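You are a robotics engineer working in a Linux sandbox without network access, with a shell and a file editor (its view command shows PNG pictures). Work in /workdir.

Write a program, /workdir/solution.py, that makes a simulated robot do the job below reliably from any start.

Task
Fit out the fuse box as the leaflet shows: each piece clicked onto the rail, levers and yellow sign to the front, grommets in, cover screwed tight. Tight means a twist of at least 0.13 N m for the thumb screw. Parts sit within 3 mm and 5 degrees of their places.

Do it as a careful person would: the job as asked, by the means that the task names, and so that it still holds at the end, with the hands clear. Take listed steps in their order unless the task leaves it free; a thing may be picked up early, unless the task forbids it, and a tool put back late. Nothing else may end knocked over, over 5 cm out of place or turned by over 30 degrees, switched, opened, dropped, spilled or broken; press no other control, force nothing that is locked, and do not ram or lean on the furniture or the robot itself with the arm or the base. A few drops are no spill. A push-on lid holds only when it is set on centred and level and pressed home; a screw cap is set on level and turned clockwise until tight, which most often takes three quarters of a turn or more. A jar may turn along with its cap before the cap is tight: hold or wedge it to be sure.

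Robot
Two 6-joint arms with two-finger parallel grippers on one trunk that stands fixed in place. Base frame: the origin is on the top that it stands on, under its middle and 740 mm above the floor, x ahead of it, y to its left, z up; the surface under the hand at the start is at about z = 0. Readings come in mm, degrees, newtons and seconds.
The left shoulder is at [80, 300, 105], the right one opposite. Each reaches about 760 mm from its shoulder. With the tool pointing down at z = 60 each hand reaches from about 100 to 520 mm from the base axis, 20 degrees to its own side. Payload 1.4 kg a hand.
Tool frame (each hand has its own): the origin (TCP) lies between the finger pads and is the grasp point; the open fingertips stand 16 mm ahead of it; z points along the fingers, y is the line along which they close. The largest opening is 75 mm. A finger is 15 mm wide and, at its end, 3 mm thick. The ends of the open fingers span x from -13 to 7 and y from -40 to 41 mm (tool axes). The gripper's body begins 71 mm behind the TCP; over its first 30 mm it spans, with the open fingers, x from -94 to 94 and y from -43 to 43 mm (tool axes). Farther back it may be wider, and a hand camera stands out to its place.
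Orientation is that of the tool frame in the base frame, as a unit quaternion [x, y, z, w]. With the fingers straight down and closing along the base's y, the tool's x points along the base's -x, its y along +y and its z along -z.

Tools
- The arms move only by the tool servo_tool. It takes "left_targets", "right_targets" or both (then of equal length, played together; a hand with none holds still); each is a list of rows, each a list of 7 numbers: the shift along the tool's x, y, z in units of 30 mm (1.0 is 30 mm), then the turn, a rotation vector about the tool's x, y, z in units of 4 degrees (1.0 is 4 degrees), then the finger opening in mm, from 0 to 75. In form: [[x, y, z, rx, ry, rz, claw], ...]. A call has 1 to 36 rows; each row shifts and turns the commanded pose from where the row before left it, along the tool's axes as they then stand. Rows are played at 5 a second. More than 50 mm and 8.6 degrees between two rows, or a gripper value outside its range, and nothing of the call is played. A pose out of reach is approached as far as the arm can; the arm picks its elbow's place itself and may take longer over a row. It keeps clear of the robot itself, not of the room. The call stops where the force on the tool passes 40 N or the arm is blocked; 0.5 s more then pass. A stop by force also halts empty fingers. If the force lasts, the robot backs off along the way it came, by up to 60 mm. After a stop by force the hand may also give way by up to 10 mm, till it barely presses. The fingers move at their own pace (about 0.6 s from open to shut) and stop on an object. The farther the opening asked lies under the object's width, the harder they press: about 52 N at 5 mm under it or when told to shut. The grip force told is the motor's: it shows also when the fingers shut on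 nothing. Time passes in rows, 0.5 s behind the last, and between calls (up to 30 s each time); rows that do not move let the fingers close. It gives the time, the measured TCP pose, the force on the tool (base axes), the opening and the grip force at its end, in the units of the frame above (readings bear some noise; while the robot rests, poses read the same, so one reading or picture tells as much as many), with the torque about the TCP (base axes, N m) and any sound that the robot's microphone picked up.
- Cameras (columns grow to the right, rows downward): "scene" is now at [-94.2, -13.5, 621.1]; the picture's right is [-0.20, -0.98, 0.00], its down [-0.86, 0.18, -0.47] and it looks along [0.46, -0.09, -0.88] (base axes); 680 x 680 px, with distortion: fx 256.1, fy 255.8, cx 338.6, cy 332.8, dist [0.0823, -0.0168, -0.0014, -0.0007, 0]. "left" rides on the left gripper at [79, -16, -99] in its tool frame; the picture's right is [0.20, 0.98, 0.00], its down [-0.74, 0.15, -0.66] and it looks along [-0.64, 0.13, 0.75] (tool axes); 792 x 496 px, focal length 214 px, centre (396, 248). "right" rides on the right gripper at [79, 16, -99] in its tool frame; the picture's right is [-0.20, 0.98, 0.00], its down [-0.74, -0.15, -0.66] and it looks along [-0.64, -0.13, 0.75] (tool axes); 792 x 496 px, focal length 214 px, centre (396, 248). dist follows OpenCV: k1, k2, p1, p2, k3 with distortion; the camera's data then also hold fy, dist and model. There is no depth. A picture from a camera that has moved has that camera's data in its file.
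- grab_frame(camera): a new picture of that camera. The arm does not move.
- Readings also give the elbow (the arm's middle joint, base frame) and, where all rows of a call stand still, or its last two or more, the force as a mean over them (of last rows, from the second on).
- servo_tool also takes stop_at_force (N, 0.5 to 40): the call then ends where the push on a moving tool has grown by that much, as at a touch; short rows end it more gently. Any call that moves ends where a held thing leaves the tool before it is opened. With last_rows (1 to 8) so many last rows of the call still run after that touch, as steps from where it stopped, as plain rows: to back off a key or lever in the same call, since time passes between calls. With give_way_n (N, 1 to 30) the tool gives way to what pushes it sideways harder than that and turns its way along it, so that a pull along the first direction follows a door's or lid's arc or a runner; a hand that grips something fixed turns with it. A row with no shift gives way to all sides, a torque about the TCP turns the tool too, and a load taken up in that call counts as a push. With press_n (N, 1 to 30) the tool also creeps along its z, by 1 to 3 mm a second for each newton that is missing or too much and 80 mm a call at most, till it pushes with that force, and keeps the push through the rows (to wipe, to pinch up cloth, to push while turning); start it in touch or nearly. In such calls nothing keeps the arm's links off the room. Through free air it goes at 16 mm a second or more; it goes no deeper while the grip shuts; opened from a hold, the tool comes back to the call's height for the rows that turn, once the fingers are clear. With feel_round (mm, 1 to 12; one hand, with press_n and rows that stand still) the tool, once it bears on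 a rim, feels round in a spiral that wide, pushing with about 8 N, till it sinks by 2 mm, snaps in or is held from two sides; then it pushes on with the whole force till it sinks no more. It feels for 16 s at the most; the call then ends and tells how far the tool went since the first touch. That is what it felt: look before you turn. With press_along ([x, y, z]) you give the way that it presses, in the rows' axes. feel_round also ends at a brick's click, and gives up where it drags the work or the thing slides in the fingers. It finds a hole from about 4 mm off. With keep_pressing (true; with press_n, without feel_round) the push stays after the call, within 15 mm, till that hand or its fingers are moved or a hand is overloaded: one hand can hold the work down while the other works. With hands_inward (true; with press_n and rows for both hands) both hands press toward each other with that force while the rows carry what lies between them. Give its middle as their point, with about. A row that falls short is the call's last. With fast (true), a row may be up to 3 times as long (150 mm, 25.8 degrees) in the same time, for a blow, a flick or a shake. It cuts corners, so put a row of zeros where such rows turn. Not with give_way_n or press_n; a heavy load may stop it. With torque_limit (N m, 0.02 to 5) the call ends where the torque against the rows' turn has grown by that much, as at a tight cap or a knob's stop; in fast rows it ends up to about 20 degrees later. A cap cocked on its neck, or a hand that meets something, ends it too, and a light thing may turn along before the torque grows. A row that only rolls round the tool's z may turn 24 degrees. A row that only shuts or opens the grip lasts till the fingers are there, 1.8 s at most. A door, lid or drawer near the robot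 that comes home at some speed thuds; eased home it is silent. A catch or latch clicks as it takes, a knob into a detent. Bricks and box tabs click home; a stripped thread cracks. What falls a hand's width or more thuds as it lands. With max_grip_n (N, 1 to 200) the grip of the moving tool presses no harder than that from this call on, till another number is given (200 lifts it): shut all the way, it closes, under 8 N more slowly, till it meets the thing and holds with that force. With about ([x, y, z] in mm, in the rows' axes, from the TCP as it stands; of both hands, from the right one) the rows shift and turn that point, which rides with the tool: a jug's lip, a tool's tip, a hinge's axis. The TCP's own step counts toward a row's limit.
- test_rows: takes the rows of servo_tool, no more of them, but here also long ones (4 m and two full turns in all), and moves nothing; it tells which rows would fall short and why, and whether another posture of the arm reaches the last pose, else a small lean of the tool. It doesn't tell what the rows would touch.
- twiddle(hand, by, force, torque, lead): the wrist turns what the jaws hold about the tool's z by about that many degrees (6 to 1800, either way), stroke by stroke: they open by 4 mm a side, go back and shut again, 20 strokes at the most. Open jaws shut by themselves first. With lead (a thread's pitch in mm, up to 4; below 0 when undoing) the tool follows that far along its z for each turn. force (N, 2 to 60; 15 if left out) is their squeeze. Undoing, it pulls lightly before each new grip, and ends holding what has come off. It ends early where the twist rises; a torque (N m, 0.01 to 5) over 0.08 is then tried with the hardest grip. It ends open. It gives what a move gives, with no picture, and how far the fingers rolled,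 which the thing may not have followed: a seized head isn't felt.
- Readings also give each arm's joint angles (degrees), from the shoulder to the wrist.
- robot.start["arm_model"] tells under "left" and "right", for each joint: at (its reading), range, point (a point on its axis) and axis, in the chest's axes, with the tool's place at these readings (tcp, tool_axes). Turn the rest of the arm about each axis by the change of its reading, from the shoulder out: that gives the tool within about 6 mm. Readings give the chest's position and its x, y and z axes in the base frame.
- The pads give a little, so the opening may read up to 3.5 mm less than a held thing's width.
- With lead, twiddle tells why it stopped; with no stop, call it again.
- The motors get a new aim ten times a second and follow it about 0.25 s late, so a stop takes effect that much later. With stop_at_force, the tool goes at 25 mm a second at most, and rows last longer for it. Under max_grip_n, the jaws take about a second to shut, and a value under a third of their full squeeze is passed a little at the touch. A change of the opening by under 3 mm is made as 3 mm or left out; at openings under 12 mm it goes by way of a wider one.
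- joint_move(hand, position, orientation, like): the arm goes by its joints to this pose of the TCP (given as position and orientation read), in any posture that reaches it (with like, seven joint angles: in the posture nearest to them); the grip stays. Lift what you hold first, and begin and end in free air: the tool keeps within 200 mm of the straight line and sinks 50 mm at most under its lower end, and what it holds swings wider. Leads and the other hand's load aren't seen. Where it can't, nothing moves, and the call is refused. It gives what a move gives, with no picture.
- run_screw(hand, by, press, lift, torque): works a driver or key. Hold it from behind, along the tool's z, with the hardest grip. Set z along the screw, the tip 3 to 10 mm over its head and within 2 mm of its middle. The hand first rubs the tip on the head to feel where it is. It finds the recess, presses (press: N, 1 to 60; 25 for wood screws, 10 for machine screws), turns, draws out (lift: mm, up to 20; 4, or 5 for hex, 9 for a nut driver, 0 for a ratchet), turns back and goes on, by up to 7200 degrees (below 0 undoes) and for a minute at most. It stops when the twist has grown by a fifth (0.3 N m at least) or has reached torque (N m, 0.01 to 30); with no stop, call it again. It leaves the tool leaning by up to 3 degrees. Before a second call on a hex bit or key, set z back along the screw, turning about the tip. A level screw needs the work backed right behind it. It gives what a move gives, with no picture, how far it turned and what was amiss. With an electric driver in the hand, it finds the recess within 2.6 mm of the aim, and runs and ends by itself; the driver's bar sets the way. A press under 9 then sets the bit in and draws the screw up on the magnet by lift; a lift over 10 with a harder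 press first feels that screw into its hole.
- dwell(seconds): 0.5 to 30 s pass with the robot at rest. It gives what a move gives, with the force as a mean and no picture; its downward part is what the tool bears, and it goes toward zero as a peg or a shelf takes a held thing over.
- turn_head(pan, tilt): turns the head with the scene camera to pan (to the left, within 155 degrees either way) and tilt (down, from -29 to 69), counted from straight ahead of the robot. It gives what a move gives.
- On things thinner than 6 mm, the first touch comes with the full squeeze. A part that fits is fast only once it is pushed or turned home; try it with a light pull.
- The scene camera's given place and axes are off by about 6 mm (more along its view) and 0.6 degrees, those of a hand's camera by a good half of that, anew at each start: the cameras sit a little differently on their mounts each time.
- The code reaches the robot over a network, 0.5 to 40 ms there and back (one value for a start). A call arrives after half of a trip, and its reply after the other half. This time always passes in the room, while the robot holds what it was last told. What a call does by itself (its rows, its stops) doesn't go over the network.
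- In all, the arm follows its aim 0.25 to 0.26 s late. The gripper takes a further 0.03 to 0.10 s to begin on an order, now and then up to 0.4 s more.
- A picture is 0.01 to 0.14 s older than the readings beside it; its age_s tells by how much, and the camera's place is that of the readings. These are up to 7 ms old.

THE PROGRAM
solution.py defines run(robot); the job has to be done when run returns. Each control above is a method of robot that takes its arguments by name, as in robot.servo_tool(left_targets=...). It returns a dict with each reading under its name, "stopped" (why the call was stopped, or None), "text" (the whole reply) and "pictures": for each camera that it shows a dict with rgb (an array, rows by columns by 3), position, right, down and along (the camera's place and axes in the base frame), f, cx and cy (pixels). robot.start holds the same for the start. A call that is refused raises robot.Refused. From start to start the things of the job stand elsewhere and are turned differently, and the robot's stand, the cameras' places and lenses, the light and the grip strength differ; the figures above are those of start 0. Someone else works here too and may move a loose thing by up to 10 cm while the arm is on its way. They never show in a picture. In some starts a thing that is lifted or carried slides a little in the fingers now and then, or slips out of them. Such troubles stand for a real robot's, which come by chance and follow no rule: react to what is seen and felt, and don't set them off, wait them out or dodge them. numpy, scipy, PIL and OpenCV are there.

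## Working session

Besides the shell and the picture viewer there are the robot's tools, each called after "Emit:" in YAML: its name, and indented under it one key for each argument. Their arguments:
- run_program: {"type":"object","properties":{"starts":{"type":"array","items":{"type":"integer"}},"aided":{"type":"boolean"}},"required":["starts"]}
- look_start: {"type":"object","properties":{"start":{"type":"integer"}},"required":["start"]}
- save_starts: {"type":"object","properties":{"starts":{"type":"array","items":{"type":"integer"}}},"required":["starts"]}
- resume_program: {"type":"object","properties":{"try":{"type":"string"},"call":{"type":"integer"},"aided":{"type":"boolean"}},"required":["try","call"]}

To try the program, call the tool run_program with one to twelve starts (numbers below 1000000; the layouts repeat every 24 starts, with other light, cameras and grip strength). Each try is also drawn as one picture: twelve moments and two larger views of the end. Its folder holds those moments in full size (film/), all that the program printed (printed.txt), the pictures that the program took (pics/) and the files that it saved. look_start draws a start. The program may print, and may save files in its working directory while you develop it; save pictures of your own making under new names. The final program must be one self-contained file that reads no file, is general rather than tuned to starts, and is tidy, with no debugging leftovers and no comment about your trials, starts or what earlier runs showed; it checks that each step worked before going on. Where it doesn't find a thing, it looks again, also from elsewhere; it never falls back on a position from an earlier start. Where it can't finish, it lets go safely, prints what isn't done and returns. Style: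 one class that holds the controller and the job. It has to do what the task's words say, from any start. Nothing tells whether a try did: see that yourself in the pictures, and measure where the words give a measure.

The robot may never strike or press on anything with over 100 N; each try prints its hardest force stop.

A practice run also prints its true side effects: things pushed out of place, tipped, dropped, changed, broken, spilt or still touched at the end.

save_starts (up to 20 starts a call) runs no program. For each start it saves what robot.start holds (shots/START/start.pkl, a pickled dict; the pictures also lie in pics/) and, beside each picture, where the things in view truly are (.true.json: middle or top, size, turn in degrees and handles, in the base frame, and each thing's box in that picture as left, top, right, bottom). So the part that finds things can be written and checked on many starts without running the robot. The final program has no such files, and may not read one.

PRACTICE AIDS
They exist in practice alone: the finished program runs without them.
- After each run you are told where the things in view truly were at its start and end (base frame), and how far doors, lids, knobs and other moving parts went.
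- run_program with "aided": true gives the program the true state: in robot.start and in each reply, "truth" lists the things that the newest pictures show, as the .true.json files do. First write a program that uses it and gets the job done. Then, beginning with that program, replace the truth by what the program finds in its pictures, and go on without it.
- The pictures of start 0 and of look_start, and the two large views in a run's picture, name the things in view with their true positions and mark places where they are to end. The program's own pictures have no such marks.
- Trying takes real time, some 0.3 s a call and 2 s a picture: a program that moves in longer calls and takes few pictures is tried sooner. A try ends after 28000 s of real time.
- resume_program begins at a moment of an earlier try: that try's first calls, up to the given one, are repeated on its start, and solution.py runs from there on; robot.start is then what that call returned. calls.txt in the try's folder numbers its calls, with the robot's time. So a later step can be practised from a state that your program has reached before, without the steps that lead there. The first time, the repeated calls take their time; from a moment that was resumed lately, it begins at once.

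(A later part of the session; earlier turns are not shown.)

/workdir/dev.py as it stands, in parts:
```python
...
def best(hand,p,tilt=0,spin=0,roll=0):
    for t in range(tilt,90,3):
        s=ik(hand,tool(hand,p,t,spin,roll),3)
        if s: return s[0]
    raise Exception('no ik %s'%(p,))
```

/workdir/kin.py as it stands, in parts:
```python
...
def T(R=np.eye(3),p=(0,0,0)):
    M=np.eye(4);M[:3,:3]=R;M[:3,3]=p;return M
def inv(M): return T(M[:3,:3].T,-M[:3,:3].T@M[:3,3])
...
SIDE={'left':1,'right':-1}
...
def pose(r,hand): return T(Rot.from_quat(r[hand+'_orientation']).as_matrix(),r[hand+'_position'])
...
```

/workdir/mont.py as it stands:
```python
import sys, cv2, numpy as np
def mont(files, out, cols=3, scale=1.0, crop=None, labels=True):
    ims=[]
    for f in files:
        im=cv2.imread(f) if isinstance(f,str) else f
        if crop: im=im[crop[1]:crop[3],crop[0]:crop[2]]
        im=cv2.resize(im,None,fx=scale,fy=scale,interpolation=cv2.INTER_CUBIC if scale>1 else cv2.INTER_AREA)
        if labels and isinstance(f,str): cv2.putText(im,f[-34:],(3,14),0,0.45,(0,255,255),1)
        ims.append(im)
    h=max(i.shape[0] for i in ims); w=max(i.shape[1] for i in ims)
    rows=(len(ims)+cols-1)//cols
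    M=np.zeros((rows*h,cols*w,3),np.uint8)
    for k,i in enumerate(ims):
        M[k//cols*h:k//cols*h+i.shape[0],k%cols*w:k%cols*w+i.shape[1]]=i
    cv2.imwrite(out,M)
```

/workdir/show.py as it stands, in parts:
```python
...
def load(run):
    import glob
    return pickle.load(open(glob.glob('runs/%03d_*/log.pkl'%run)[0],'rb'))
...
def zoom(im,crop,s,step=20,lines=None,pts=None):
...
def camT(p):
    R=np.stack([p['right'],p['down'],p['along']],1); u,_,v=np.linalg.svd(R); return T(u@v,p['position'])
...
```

View /workdir/v/a.png

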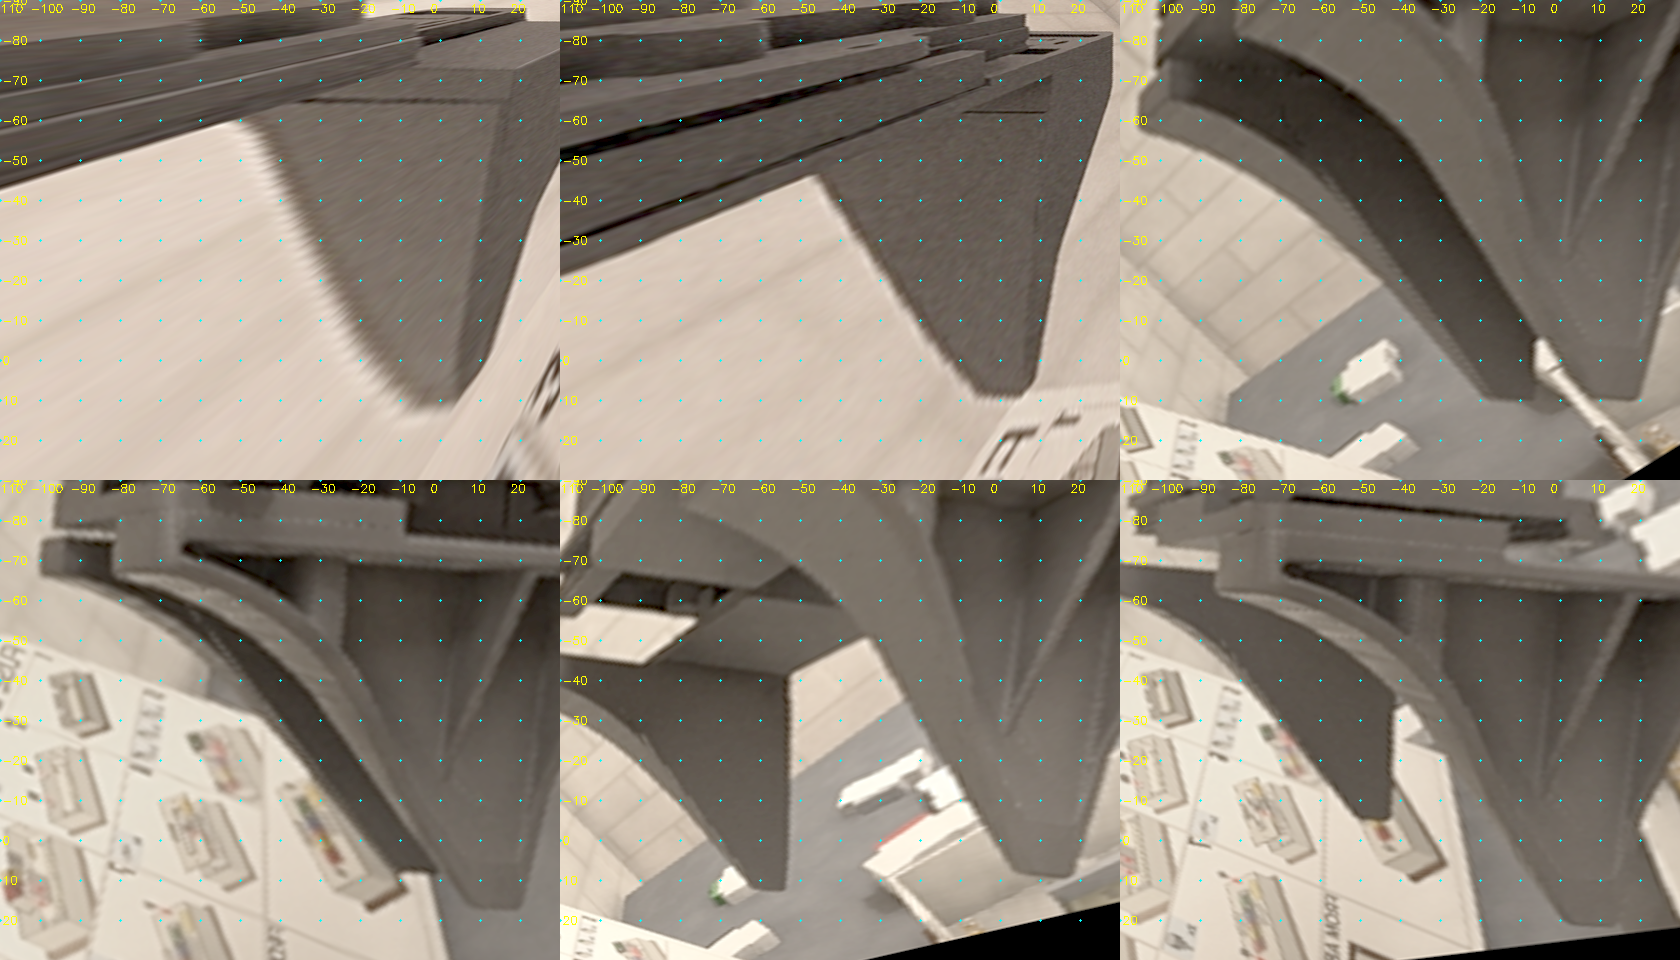

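View /workdir/v/b.png

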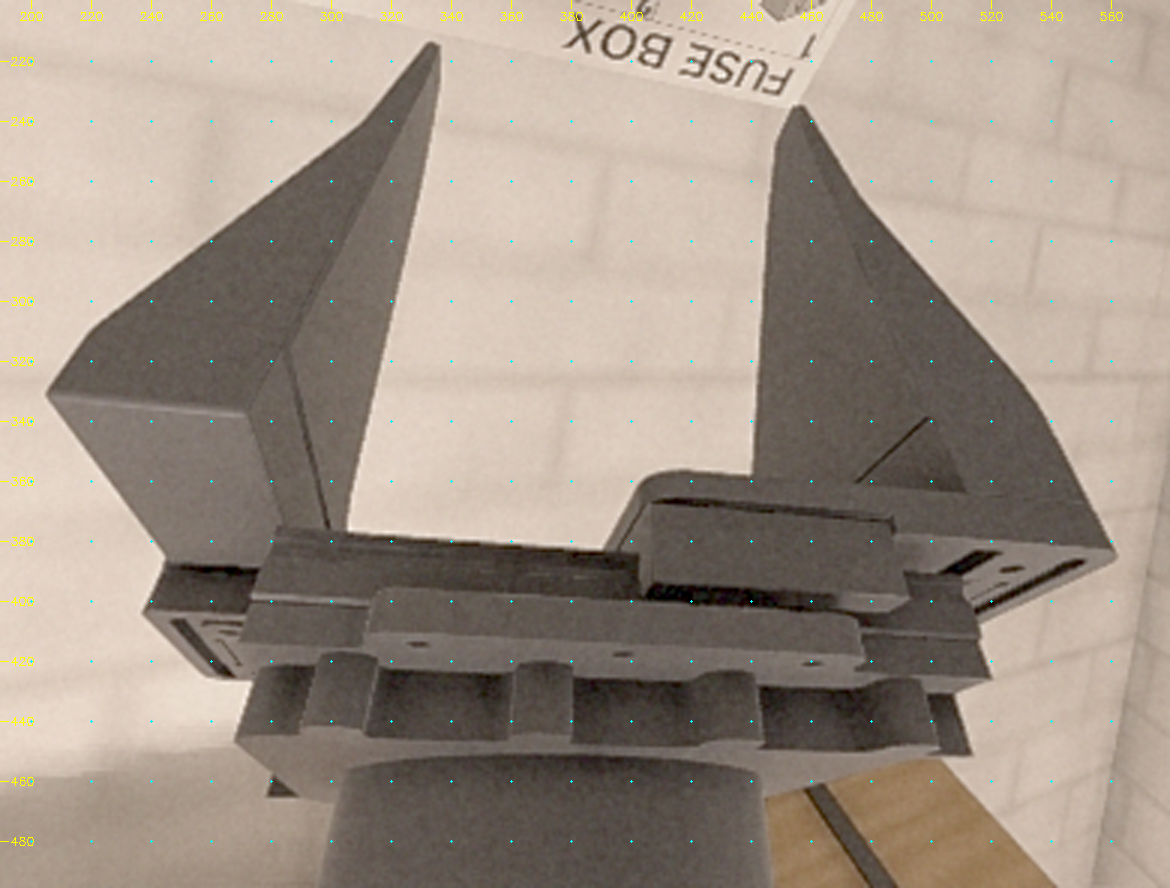

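```bash
cd /workdir; cat > vis.py <<'E'
import numpy as np, cv2, math
from types import SimpleNamespace as NS
from scipy.spatial import ConvexHull
from kin import *
WHITE=(.85,.85,.82); BENCH=(.38,.38,.39); DARK=(.2,.2,.2); BLACK=(.12,.12,.12)
def block(x,y,z): return np.array([(a,b,c) for a in x for b in y for c in z],float)
def disc(x,y,r,z,n=16): return np.array([(x+r*math.cos(2*math.pi*k/n),y+r*math.sin(2*math.pi*k/n),c) for k in range(n) for c in z])
def prism(x,yz): return np.array([(a,b,c) for a in x for b,c in yz],float)
def shape(parts,step=3.,like=None):
    planes=[];first=[];edges=[];verts=[];owner=[];off=0
    for k,(v,c) in enumerate(parts):
        h=ConvexHull(v); eq=h.equations
        _,ix=np.unique(eq.round(4)+0.,axis=0,return_index=True)
        first.append(sum(map(len,planes))); planes.append(eq[ix]); verts.append(v)
        for i,(tri,nb) in enumerate(zip(h.simplices,h.neighbors)):
            for j in range(3):
                if nb[j]>i and eq[i,:3]@eq[nb[j],:3]<.999: edges.append((off+tri[(j+1)%3],off+tri[(j+2)%3])); owner.append(k)
        off+=len(v)
    V=np.vstack(verts); I=[];W=[];O=[]
    for (a,b),k in zip(edges,owner):
        l=np.linalg.norm(V[a]-V[b])
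        if l<1: continue
        n=max(1,int(round(l/step)))
        for t in (np.arange(n)+.5)/n: I.append((a,b)); W.append(t); O.append(k)
    I=np.array(I);W=np.array(W)[:,None]
    P=V[I[:,0]]*(1-W)+V[I[:,1]]*W; Tn=V[I[:,1]]-V[I[:,0]]; Tn/=np.linalg.norm(Tn,axis=1)[:,None]
    _,ix=np.unique((P*2+.123).round(),axis=0,return_index=True)
    mid=(V.min(0)+V.max(0))/2
    return NS(planes=np.vstack(planes),first=np.array(first),colour=np.array([c for _,c in parts]),P=P[ix],T=Tn[ix],I=I[ix],W=W[ix],O=np.array(O)[ix],V=V,mid=mid,radius=np.linalg.norm(V-mid,axis=1).max())
def cast(bodies,o,d,floor=0.):
    """bodies: (shape,pose) ; o origin, d unit dirs in world"""
    n=len(d)
    with np.errstate(divide='ignore',invalid='ignore'):
        depth=np.where(d[:,2]<-1e-3,(floor-o[2])/d[:,2],3000.)
    col=np.tile(np.array(BENCH),(n,1)); who=np.full(n,-1)
    for b,(s,M) in enumerate(bodies):
        ol=M[:3,:3].T@(o-M[:3,3]); dl=d@M[:3,:3]
        v=s.mid-ol; t=dl@v
        k=np.nonzero((v@v-t*t<s.radius**2)&(t>-s.radius))[0]
        if not len(k): continue
        den=(dl[k]@s.planes[:,:3].T).astype('f4'); den[den==0]=1e-9
        t=-(s.planes[:,:3]@ol+s.planes[:,3]).astype('f4')/den
        tin=np.where(den<0,t,-np.inf); 
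        enter=np.maximum.reduceat(tin,s.first,1); leave=np.minimum.reduceat(np.where(den>0,t,np.inf),s.first,1)
        enter[(enter>leave)|(enter<0)]=np.inf
        j=enter.argmin(1); t=enter[np.arange(len(k)),j]; hit=t<depth[k]
        if not hit.any(): continue
        face=(tin[hit]==t[hit,None]).argmax(1); k=k[hit]
        up=s.planes[face,:3]@M[2,:3]
        depth[k]=t[hit]; who[k]=b; col[k]=s.colour[j[hit]]*(.76+.24*np.clip(up,-.5,1))[:,None]
    return depth,col,who
def view(p,C):
    im=p['rgb'].astype('f4')/255
    return NS(im=im,C=C,f=np.array([p['f'],p.get('fy',p['f'])]),c=np.array([p['cx']-.5,p['cy']-.5]),dist=np.array(p.get('dist',np.zeros(5)),float),size=np.array(im.shape[1::-1]))
def project(v,P,C=None):
    C=v.C if C is None else C
    c=(P-C[:3,3])@C[:3,:3]; z=np.maximum(c[...,2:],1e-3); x=c[...,:2]/z
    if v.dist.any():
        k1,k2,p1,p2,k3=v.dist; r=np.minimum((x*x).sum(-1,keepdims=True),4); a,b=x[...,:1],x[...,1:]
        x=x*(1+r*(k1+r*(k2+r*k3)))+np.concatenate([2*p1*a*b+p2*(r+2*a*a),p1*(r+2*b*b)+2*p2*a*b],-1)
    return x*v.f+v.c
def ap(M,P): return P@M[:3,:3].T+M[:3,3]
def outline(v,bodies,which=0,least=.08,floor=0.):
    s,M=bodies[which]; P=ap(M,s.P); Tn=s.T@M[:3,:3].T; o=v.C[:3,3]
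    uv=project(v,P)
    k=np.nonzero((uv>3).all(1)&(uv<v.size-4).all(1)&((P-o)@v.C[:3,2]>15))[0]
    P,Tn,uv=P[k],Tn[k],uv[k]
    d=P-o; r=np.linalg.norm(d,axis=1); d/=r[:,None]
    side=np.cross(d,Tn); sn=np.linalg.norm(side,axis=1); side/=np.maximum(sn,1e-6)[:,None]
    e=side*(.2/v.f[0]); n=len(k)
    depth,col,who=cast(bodies,o,np.vstack([d-e,d+e]),floor)
    con=col[n:]-col[:n]
    near=np.minimum(depth[:n],depth[n:])
    ok=(abs(near-r)<1.5)&(np.linalg.norm(con,axis=1)>least*1.73)&(sn>.25)&((who[:n]==which)|(who[n:]==which))
    t=project(v,P+Tn*.1)-uv; N=np.stack([-t[:,1],t[:,0]],1); N/=np.maximum(np.linalg.norm(N,axis=1),1e-9)[:,None]
    N*=np.sign(((project(v,P+side*.1)-uv)*N).sum(1))[:,None]
    return NS(k=k[ok],uv=uv[ok],N=N[ok],con=con[ok])
def probe(v,e,reach):
    """offset along the normal of the best matching edge, and its strength"""
    s=np.arange(-reach-1.5,reach+1.51,.5,dtype='f4')
    tn=np.stack([-e.N[:,1],e.N[:,0]],1); prof=0
    for a in (-1,0,1):
        xy=((e.uv+a*tn)[:,None,:]+s[None,:,None]*e.N[:,None,:]).astype('f4')
        prof=prof+cv2.remap(v.im,xy[...,0],xy[...,1],cv2.INTER_CUBIC,borderMode=cv2.BORDER_REPLICATE)/3
    mag=np.linalg.norm(e.con,axis=1)
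    prof=(prof*(e.con/mag[:,None])[:,None,:]).sum(2)
    g=prof[:,4:]+prof[:,3:-1]-prof[:,1:-3]-prof[:,:-4]; g/=2; s=s[2:-2]
    peak=(g[:,1:-1]>=g[:,:-2])&(g[:,1:-1]>g[:,2:])
    score=np.where(peak,np.minimum(g[:,1:-1]/mag[:,None],.5)*np.exp(-.5*(s[1:-1]/(.8*reach))**2),-1)
    j=score.argmax(1)+1; i=np.arange(len(j)); a,b,c=g[i,j-1],g[i,j],g[i,j+1]
    off=s[j]+.25*(a-c)/np.minimum(a-2*b+c,-1e-6)
    w=np.where(score.max(1)>0,np.clip((b-.03)/.1,0,1),0)
    return np.where(w>0,off,0),w
def twist(x): return T(Rot.from_rotvec(x[3:]).as_matrix(),x[:3])
def untwist(M): return np.r_[M[:3,3],Rot.from_matrix(M[:3,:3]).as_rotvec()]
def shift_search(v,e,reach):
    if not hasattr(v,'gx'):
        b=cv2.GaussianBlur(v.im,(0,0),1.2); v.gx=cv2.Sobel(b,-1,1,0)/4; v.gy=cv2.Sobel(b,-1,0,1)/4
    S=np.zeros((2*reach+1,)*2); st=max(1,len(e.k)//250)
    gx=cv2.copyMakeBorder(v.gx,reach,reach,reach,reach,0); gy=cv2.copyMakeBorder(v.gy,reach,reach,reach,reach,0)
    for (x,y),n,c in zip(e.uv[::st].round().astype(int),e.N[::st],e.con[::st]):
        w=np.s_[y:y+2*reach+1,x:x+2*reach+1]
        S+=np.clip((gx[w]*n[0]+gy[w]*n[1])@c/(c@c),-.1,.25)
    a=np.arange(-reach,reach+1); S*=1-.2*(a[:,None]**2+a**2)/reach**2
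    y,x=np.unravel_index(S.argmax(),S.shape)
    return np.array([x-reach,y-reach],float)
def fit(v,s,M0,others,sigma,reach=(6,4,3,2,2),search=0,start=None,floor=0.):
    """pose of s; sigma: prior deviations (mm, deg) about M0 at s.mid in the body's axes"""
    info=np.diag(1/(np.array(sigma,float)*[1,1,1,D,D,D])**2); c=T(p=s.mid); ci=inv(c)
    M=(M0 if start is None else start).copy(); bad=NS(M=M,n=0,score=0.,H=info,e=None)
    for it,r in enumerate(((0,) if search else ())+tuple(reach)):
        e=outline(v,[(s,M)]+others,floor=floor)
        if len(e.k)<8: return bad
        if r==0:
            sh=shift_search(v,e,search); off=e.N@sh; w=np.ones(len(off)); r=30
        else: off,w=probe(v,e,r)
        P=s.P[e.k]; goal=(e.uv*e.N).sum(1)+off
        for _ in range(3):
            f=lambda A:(project(v,ap(A,P))*e.N).sum(1)
            cur=f(M); h=np.array([.05]*3+[5e-4]*3)
            J=np.stack([(f(M@c@twist(np.eye(6)[i]*h[i])@ci)-cur)/h[i] for i in range(6)],1)
            res=goal-cur; ww=w/(1+(res/(.25*r))**2)**2/(.5*r)**2
            H=J.T@(J*ww[:,None])+info
            M=M@c@twist(np.linalg.solve(H,J.T@(ww*res)-info@untwist(ci@inv(M0)@M@c)))@ci
    good=w*(abs(goal-f(M))<.8)
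    return NS(M=M,n=good.sum(),score=good.mean(),H=H,e=e,good=good,res=goal-f(M),w=w)
def draw(v,bodies,which=None,crop=None,s=2,floor=0.):
    from show import zoom
    pts=[]
    for k in (range(len(bodies)) if which is None else which):
        e=outline(v,bodies,k,floor=floor)
        if len(e.k):
            off,w=probe(v,e,2); g=(w>.3)&(abs(off)<.8)
            pts+=[(e.uv[g],(0,255,0)),(e.uv[~g],(0,0,255))]
    return zoom((v.im*255).astype('u1'),crop or (0,0,*v.size),s,0,pts=pts)
def refine_model(make,P0,items,rounds=(3,2,2,1.5),fixed=(),step=3.,sigma=(20,20,20,8,8,8)):
    """items: NS(v,M,others,kw); joint fit of the dimensions and poses"""
    P=dict(P0); names=[k for k in P if k not in fixed]
    for r in rounds:
        A=np.eye(len(names))*1e-1; b=np.zeros(len(names)); rr=[]
        for it in items:
            kw=getattr(it,'kw',{}); s=shape(make(NS(**P),**kw),step); sg=getattr(it,'sigma',sigma)
            M0=getattr(it,'M0',it.M)
            F=fit(it.v,s,M0,it.others,sg,reach=(r,r),start=it.M,floor=getattr(it,'floor',0)); it.M=F.M; it.F=F; it.s=s
            if F.e is None: continue
            e=F.e; f=lambda V,M:(project(it.v,ap(M,V[s.I[e.k,0]]*(1-s.W[e.k])+V[s.I[e.k,1]]*s.W[e.k]))*e.N).sum(1)
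            cur=f(s.V,F.M); h=np.array([.05]*3+[5e-4]*3); c=T(p=s.mid)
            Jp=np.stack([(f(s.V,F.M@c@twist(np.eye(6)[i]*h[i])@inv(c))-cur)/h[i] for i in range(6)],1)
            Jd=np.stack([(f(np.vstack([v for v,_ in make(NS(**{**P,k:P[k]+.01}),**kw)]),F.M)-cur)/.01 for k in names],1)
            w=F.w/(1+(F.res/(.25*r))**2)**2/(.5*r)**2
            info=np.diag(1/(np.array(sg,float)*[1,1,1,D,D,D])**2)
            Hp=Jp.T@(Jp*w[:,None])+info; Hd=Jd.T@(Jp*w[:,None]); K=Hd@np.linalg.inv(Hp)
            A+=Jd.T@(Jd*w[:,None])-K@Hd.T; b+=Jd.T@(w*F.res)-K@(Jp.T@(w*F.res)-info@untwist(inv(c)@inv(M0)@F.M@c)); rr.append(F.res[F.good>.5])
        x=np.linalg.solve(A,b)
        for k,d in zip(names,x): P[k]+=float(np.clip(d,-2,2))
        print(r,'rms %.2f'%np.concatenate(rr).std(),'score %.2f'%np.mean([it.F.score for it in items]))
    sd=dict(zip(names,np.sqrt(np.diag(np.linalg.inv(A)))))
    print(', '.join('%s=%.2f'%(k,P[k])+('(?%.1f)'%sd[k] if sd.get(k,0)>.3 else '') for k in P))
    return P
E
cat > m_fing.py <<'E'
from vis import *
from show import load,camT,mont
import pickle,json
def fingers(g,w=75):
    out=[]
    for sg in (-1,1):
        def fr(x0,x1,y,z): return [(x,sg*(w/2+t),z) for x in (x0,x1) for t in (g.gap,y)]
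        tip=fr(g.x0,g.x1,g.t0,16); mid=fr(g.xm0,g.xm1,g.t1,g.zm); top=fr(g.xb0,g.xb1,g.t2,g.zb); base=fr(g.xb0,g.xc1,g.t3,g.zc)
        out+=[(np.array(tip+mid),DARK),(np.array(mid+top),DARK),(np.array(top+base),DARK)]
    return out
P=dict(gap=0,x0=-5,x1=6,t0=3,xm0=-20,xm1=10,t1=9,zm=-12,xb0=-48,xb1=20,t2=26,zb=-58,xc1=22,t3=28,zc=-71)
if __name__=='__main__':
    ims=[]
    for s in (1,2,3,4):
      st=pickle.load(open('shots/%d/start.pkl'%s,'rb'))
      for h in ('left','right'):
        p=st['pictures'][h]; v=view(p,inv(pose(st,h))@camT(p))
        sh=shape(fingers(NS(**P))); 
        from show import zoom
        ims.append(zoom((255*v.im**.6).astype('u1'),(190,190,610,400),2.2,0,pts=[(project(v,sh.P),(0,255,0))]))
    mont(ims,'v/a.png',2)
E
python3 m_fing.py
```

```text
(no output)
```

View /workdir/v/a.png

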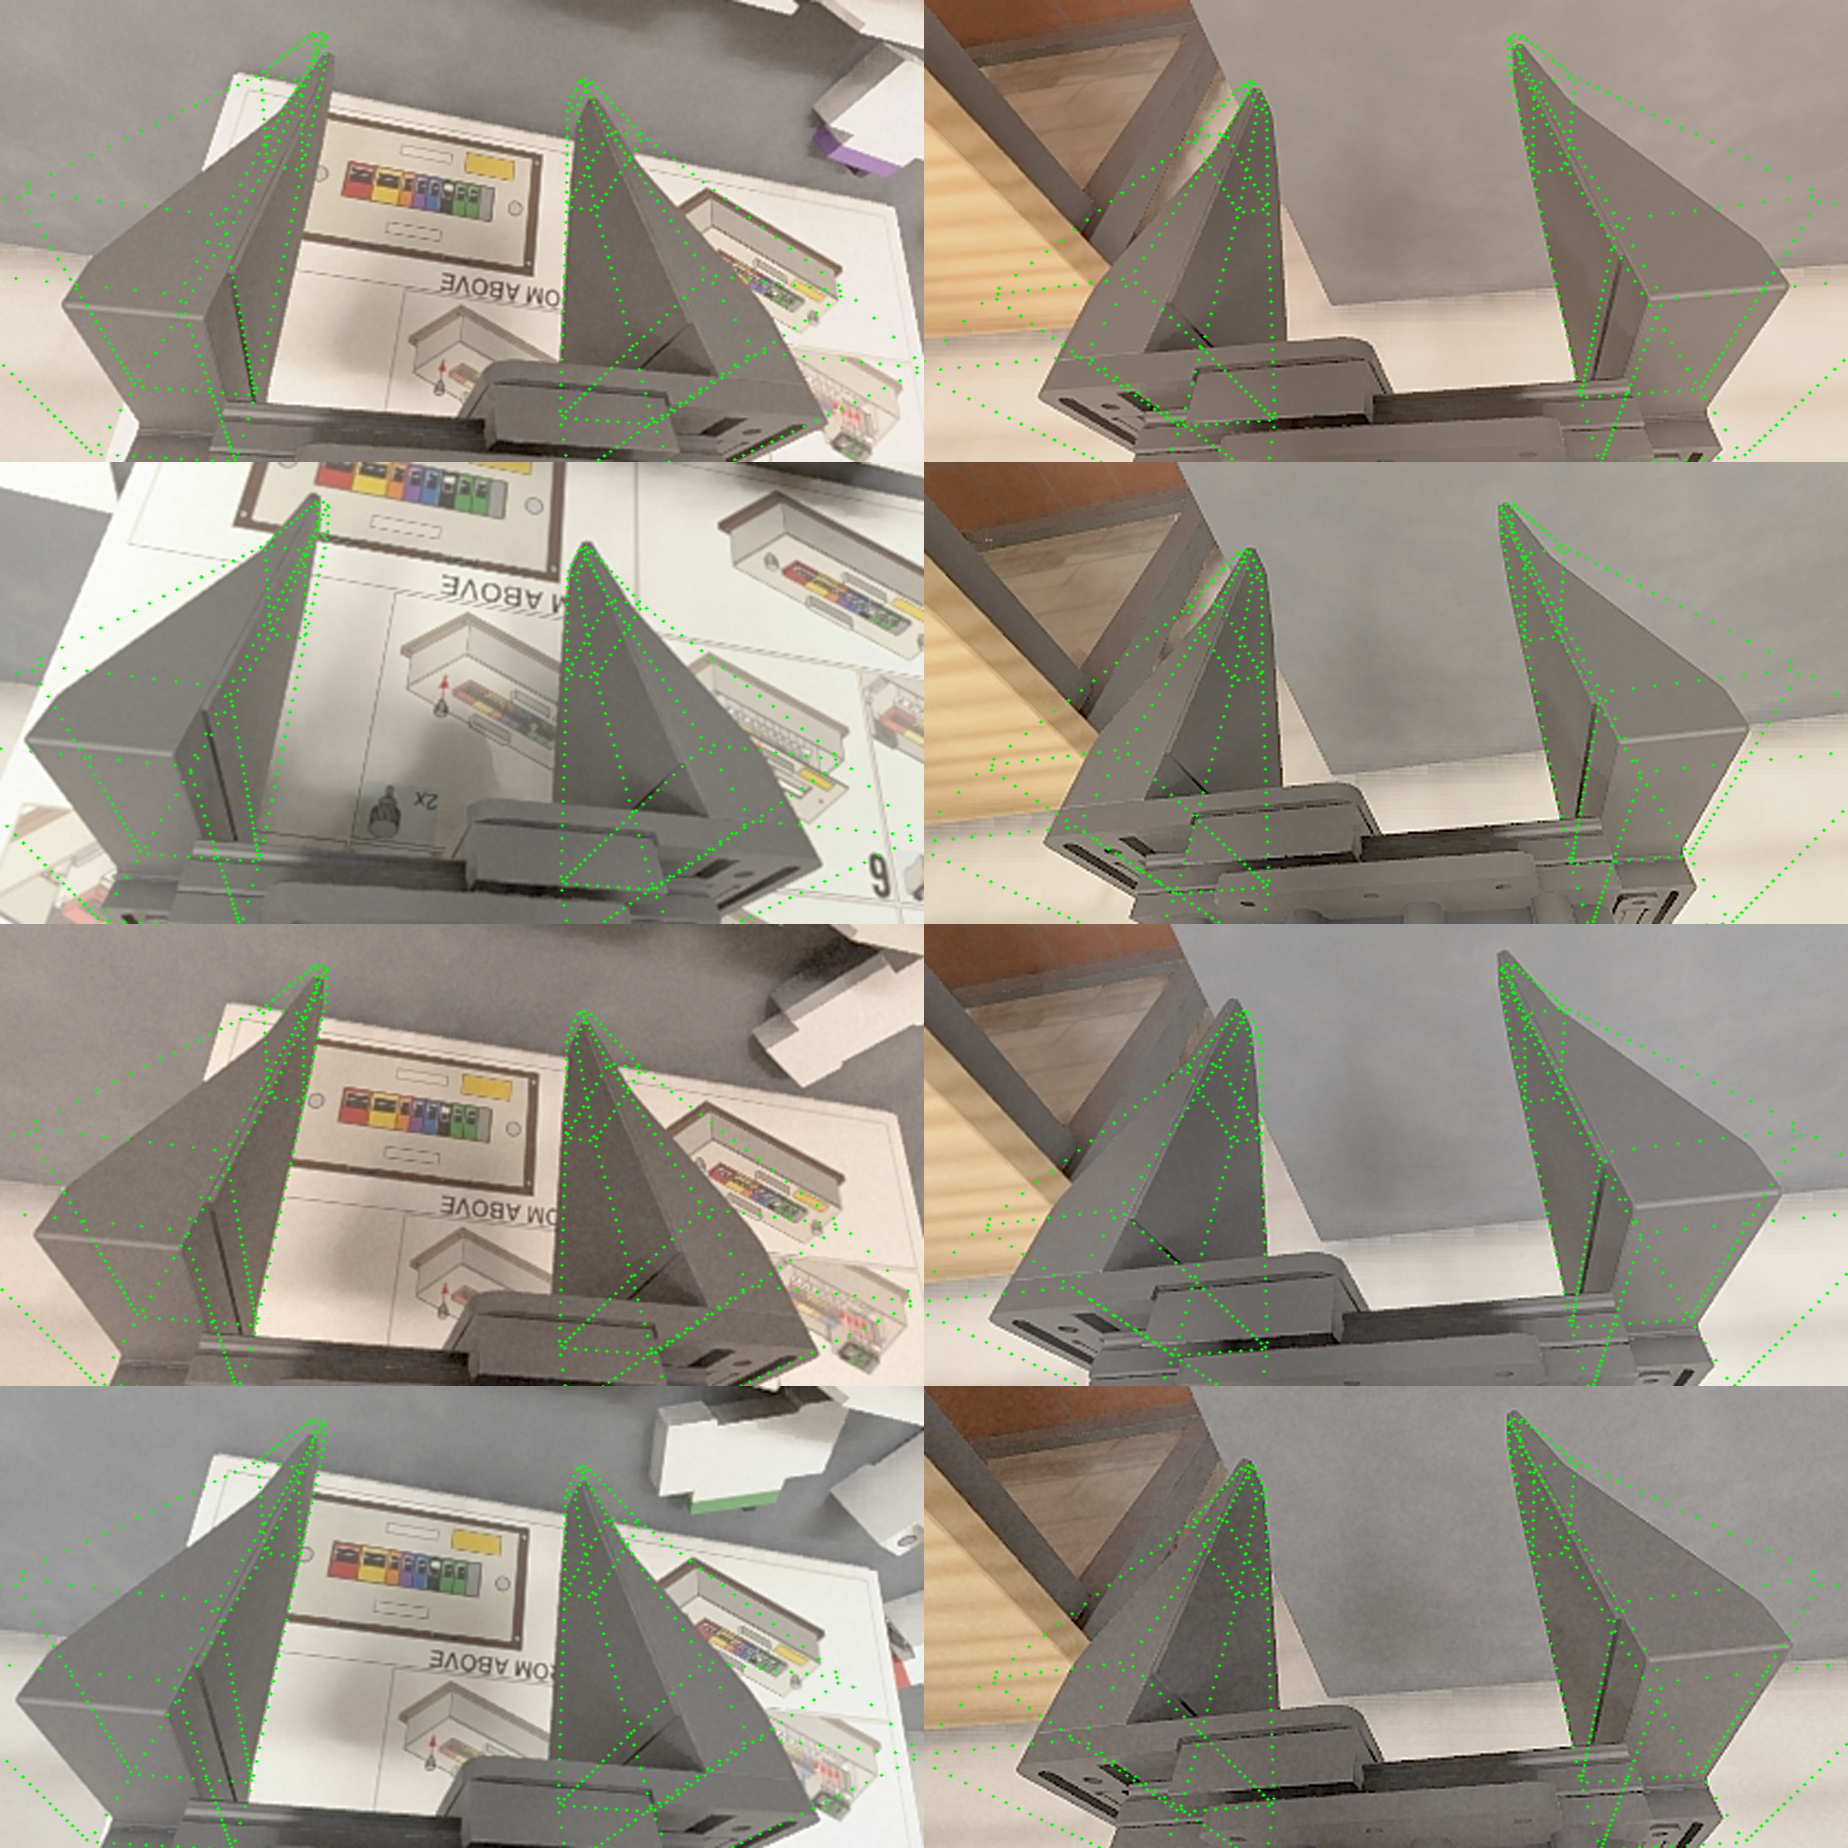

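```bash
cd /workdir; python3 -c "
from show import *
ims=[]
for n in ('032','038','043'):
    im=cv2.imread('runs/004_start3/pics/%s_left.png'%n)[:,:,::-1]
    ims.append(zoom((255*(im/255.)**.55).astype('u1'),(190,200,580,480) if n=='032' else (250,200,500,480),3))
cv2.imwrite('v/a.png',np.hstack(ims[1:]))
"

```

```text
(no output)
```

View /workdir/v/a.png

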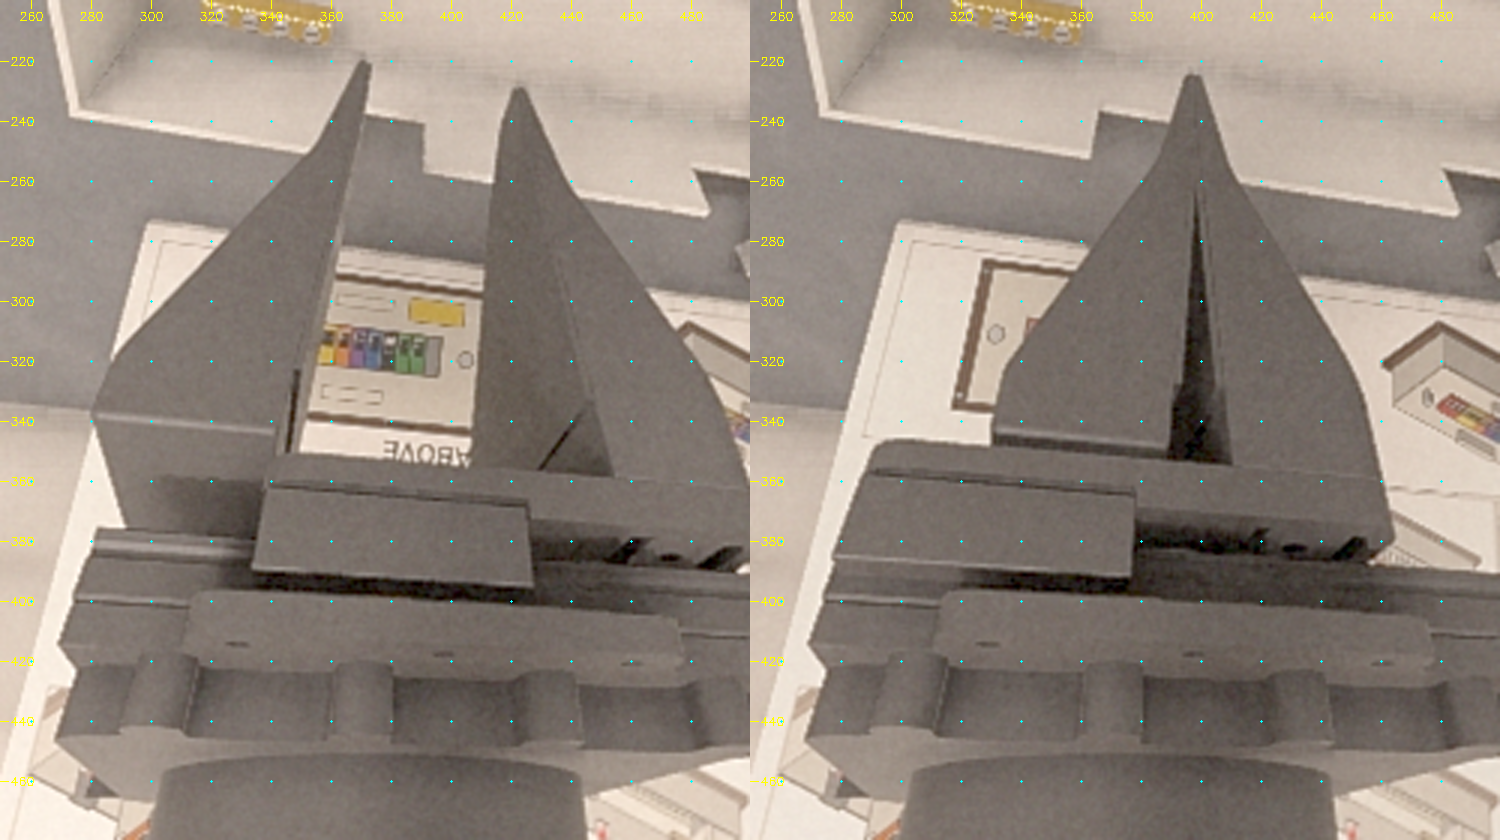

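```bash
cd /workdir; cat > t1.py <<'E'
from show import *
np.set_printoptions(precision=1,suppress=True,linewidth=200)
e=load(5)[19]; C=inv(pose(e['r'],'left'))@camT(e['pic'])
O=dict(At=((433,43),(1188,75)),Ak1=((360,125),(1160,165)),Ak2=((93,330),(1003,375)),Ac=((47,394),(993,431)),Ai=((247,414),(1170,442)),Bt=((799,106),(1198,77)),Bk1=((865,200),(1231,172)),Bk2=((1030,398),(1357,373)),Bc=((1117,552),(1395,530)),Bb=((642,583),(833,557)),Bb2=((905,600),(1133,577)),Bp=((650,477),(875,445)))
def ray(u,v): return C[:3,:3]@[(u-395.5)/213.5,(v-247.5)/213.5,1]
for k,(a,b) in O.items():
    s=-1 if k[0]=='A' else 1
    da=ray(190+(a[0]+.5)/3-.5,200+(a[1]+.5)/3-.5); db=ray(250+(b[0]-750+.5)/3-.5,200+(b[1]+.5)/3-.5)
    t,res,_,_=np.linalg.lstsq(np.stack([da,-db],1),np.array([0,s*37.45,0]),rcond=None)
    print(k,C[:3,3]+db*t[1],np.sqrt(res))
E
python3 t1.py
```

```text
At [ 5.6 -1.   8.7] [0.]
Ak1 [  7.4  -6.1 -21.5] [0.8]
Ak2 [  6.4 -23.5 -60.8] [1.]
Ac [  7.6 -23.  -67.9] [0.2]
Ai [  8.5  -3.5 -67.7] [0.5]
Bt [5.6 1.2 8.7] [0.1]
Bk1 [  7.6   6.2 -20.7] [0.6]
Bk2 [  4.8  23.  -54.2] [0.4]
Bc [  6.6  22.7 -74.3] [0.1]
Bb [  4.  -35.4 -79.7] [0.1]
Bb2 [  5.2  -6.4 -80. ] [0.]
Bp [  6.3 -34.8 -70. ] [0.1]
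```

```bash
cd /workdir; cat > m_fing.py <<'E'
from vis import *
from show import load,camT,mont,zoom
import pickle,json
def fingers(g,w=75,m=1):
    out=[]
    for sg in (-1,1):
        def fr(x0,x1,y0,y1,z): return [(x,m*sg*(w/2+t),z) for x in (x0,x1) for t in (y0,y1)]
        tip=fr(g.x0,g.x1,g.g0,g.t0,g.zt); mid=fr(g.xm0,g.xm1,g.g1,g.t1,g.zm); top=fr(g.xb0,g.xb1,g.g2,g.t2,g.zb); base=fr(g.xb0,g.xb1,g.g2,g.t3,g.zA if sg<0 else g.zB)
        out+=[(np.array(tip+mid),DARK),(np.array(mid+top),DARK),(np.array(top+base),DARK)]
    return out
def palm(w=75,m=1):
    return [(block((-92,7),(m*(w/2-36),m*(w/2+21)),(-80,-69)),DARK),(block((-85,0),(-44,44),(-101,-72)),DARK),(disc(-44,0,31,(-165,-100)),DARK),(block((-92,-70),(-m*(w/2-36),-m*(w/2+23)),(-80,-62)),DARK)]
P=dict(g0=0,g1=0.3,g2=2,x0=-5,x1=5.6,t0=2,zt=9,xm0=-25,xm1=7.5,t1=6.2,zm=-21,xb0=-48,xb1=7,t2=23,zb=-57,t3=23,zA=-68,zB=-74)
if __name__=='__main__':
    np.set_printoptions(precision=2,suppress=True,linewidth=200)
    items=[]
    def add(p,X,w,m,tag):
        v=view(p,X); items.append(NS(v=v,M=np.eye(4),M0=np.eye(4),others=[],kw=dict(w=w,m=m),floor=1000,sigma=(3,3,3,.4,.4,.4),tag=tag))
    for s in range(24):
      st=pickle.load(open('shots/%d/start.pkl'%s,'rb'))
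      for h in ('left','right'):
        p=st['pictures'][h]; add(p,inv(pose(st,h))@camT(p),st[h+'_width'],SIDE[h],(s,h))
    e=load(5)[19]; X=inv(pose(e['r'],'left'))@camT(e['pic'])
    for n,w in (('036',50),('038',30.1),('040',15),('043',0)):
        add(dict(e['pic'],rgb=cv2.imread('runs/004_start3/pics/%s_left.png'%n)[:,:,::-1]),X,w,1,n)
    # 3-D coarse search
    for it in items:
        s=shape(fingers(NS(**P),**it.kw),2); best=None
        for dx in (-6,0,6):
            F=fit(it.v,s,np.eye(4),[],(4,4,4,.4,.4,.4),reach=(6,4,3,2),search=14,start=T(p=np.array([-.64,0,.75])*dx),floor=1000)
            if best is None or F.score>best.score: best=F
        it.M=best.M
    make=lambda g,w,m: fingers(g,w,m)+palm(w,m)[:0]
    P=refine_model(make,P,items,rounds=(3,3,2,2,1.5,1.5),fixed=('g0',),step=2)
    A=np.array([np.r_[untwist(it.M)*[1,1,1,1/D,1/D,1/D],it.F.score] for it in items])
    print(A[:48].mean(0),A[:48].std(0)); print(A[[6,48,49,50,51]]); print(np.sort(A[:,6])[:8])
    ims=[draw(it.v,[(it.s,it.M)],crop=(190,190,610,400),s=2.2,floor=1000) for it in (items[2],items[3],items[49],items[51])]
    mont(ims,'v/a.png',2)
E
time python3 m_fing.py
```

```text
3 rms 0.33 score 0.38
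3 rms 0.36 score 0.35
2 rms 0.33 score 0.36
2 rms 0.30 score 0.38
1.5 rms 0.31 score 0.34
1.5 rms 0.31 score 0.31
g0=0.00, g1=0.20, g2=1.37, x0=-6.89(?0.6), x1=5.68(?0.5), t0=1.44, zt=20.57(?0.6), xm0=-26.84(?0.6), xm1=5.06(?0.5), t1=7.19, zm=-9.21(?0.6), xb0=-51.48(?0.7), xb1=4.35(?0.5), t2=23.14, zb=-45.16(?0.5), t3=24.03, zA=-56.00(?0.5), zB=-62.00(?0.4)
[-0.3   0.16  2.69 -0.03  0.03  0.01  0.32] [2.22 2.31 2.28 0.17 0.08 0.11 0.08]
[[-0.3  -0.63  0.74  0.1   0.    0.    0.25]
 [-1.6   0.63  0.51  0.09  0.02 -0.09  0.2 ]
 [-1.49  0.58 -0.75  0.03 -0.03 -0.27  0.29]
 [-0.83  0.48 -2.64  0.07  0.02 -0.3   0.26]
 [-2.79 -0.03 -1.19 -0.19  0.12  0.2   0.24]]
[0.19 0.2  0.2  0.21 0.22 0.22 0.22 0.23]
real	0m10.474s
user	0m9.403s
sys	0m1.110s
```

View /workdir/v/a.png

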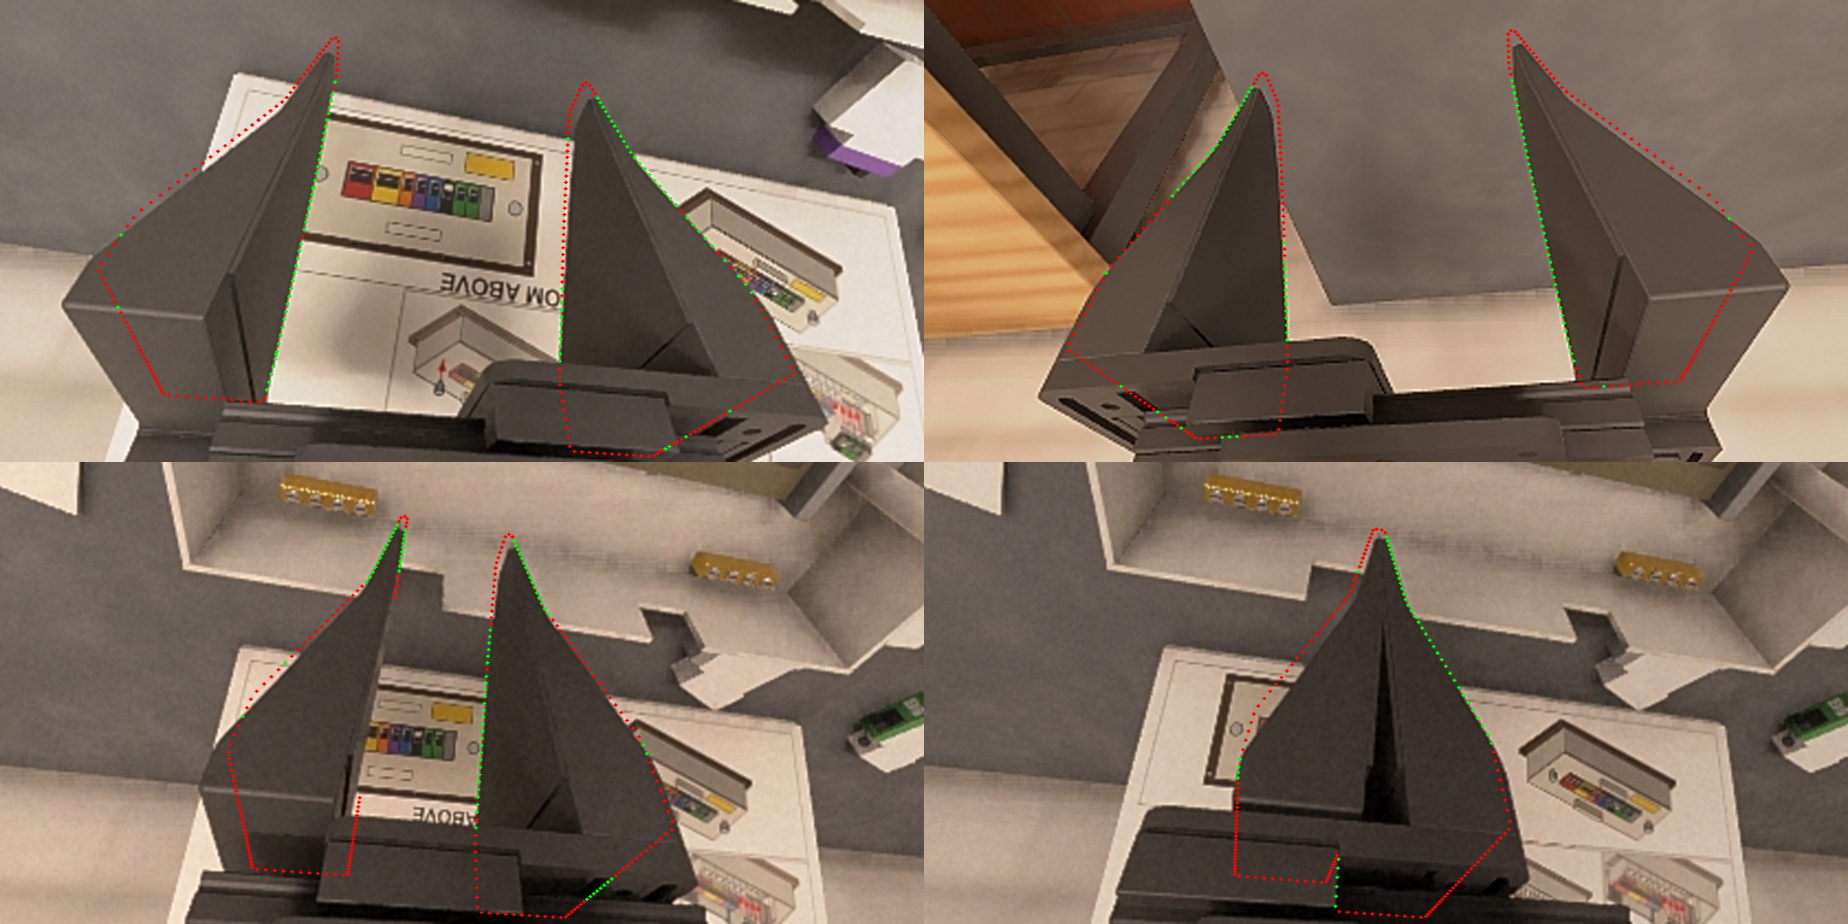

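```bash
cd /workdir; python3 - <<'E'
s=open('vis.py').read()
s=s.replace("""rr.append(F.res[F.good>.5])
        x=np.linalg.solve(A,b)
        for k,d in zip(names,x): P[k]+=float(np.clip(d,-2,2))
""","""rr.append(F.res[F.good>.5]); it.K=K
        x=np.linalg.solve(A,b); x/=max(1,abs(x).max()/3)
        for k,d in zip(names,x): P[k]+=float(d)
        for it in items:
            if it.F.e is not None: c=T(p=it.s.mid); it.M=it.M@c@twist(-it.K.T@x)@inv(c)
""")
s=s.replace("A=np.eye(len(names))*1e-1","A=np.eye(len(names))*1")
open('vis.py','w').write(s)
s=open('m_fing.py').read()
s=s.replace("others=[],kw","others=[(shape(palm(w,m)),np.eye(4))],kw").replace("sigma=(3,3,3,.4,.4,.4)","sigma=(8,8,8,.4,.4,.4)").replace("fixed=('g0',)","fixed=('g0','zt','x1')")
s=s.replace("        it.M=best.M\n","        it.M=best.M; it.others=[(it.others[0][0],best.M)]\n")
open('m_fing.py','w').write(s)
E
python3 m_fing.py
```

```text
3 rms 0.34 score 0.46
3 rms 0.29 score 0.51
2 rms 0.26 score 0.52
2 rms 0.25 score 0.53
1.5 rms 0.25 score 0.54
1.5 rms 0.25 score 0.54
g0=0.00, g1=0.55, g2=1.92, x0=-5.02, x1=5.60, t0=2.15, zt=9.00, xm0=-27.07(?0.4), xm1=6.07, t1=6.88, zm=-18.94(?0.3), xb0=-54.02(?0.9), xb1=5.53, t2=23.65, zb=-57.68(?0.3), t3=23.75, zA=-67.86, zB=-74.39
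[ 0.58  0.08  5.33 -0.    0.02 -0.03  0.52] [2.59 2.24 3.08 0.14 0.15 0.11 0.11]
[[-0.4  -0.2   4.4   0.05  0.18 -0.06  0.71]
 [-0.36  0.29  3.22  0.18  0.26  0.02  0.75]
 [ 1.1  -0.05 -0.18  0.17 -0.1   0.11  0.68]
 [ 1.86 -0.25 -0.55  0.12  0.03  0.18  0.72]
 [-0.7   0.2   0.45  0.17 -0.13 -0.08  0.81]]
[0.25 0.28 0.31 0.35 0.39 0.41 0.42 0.45]
```

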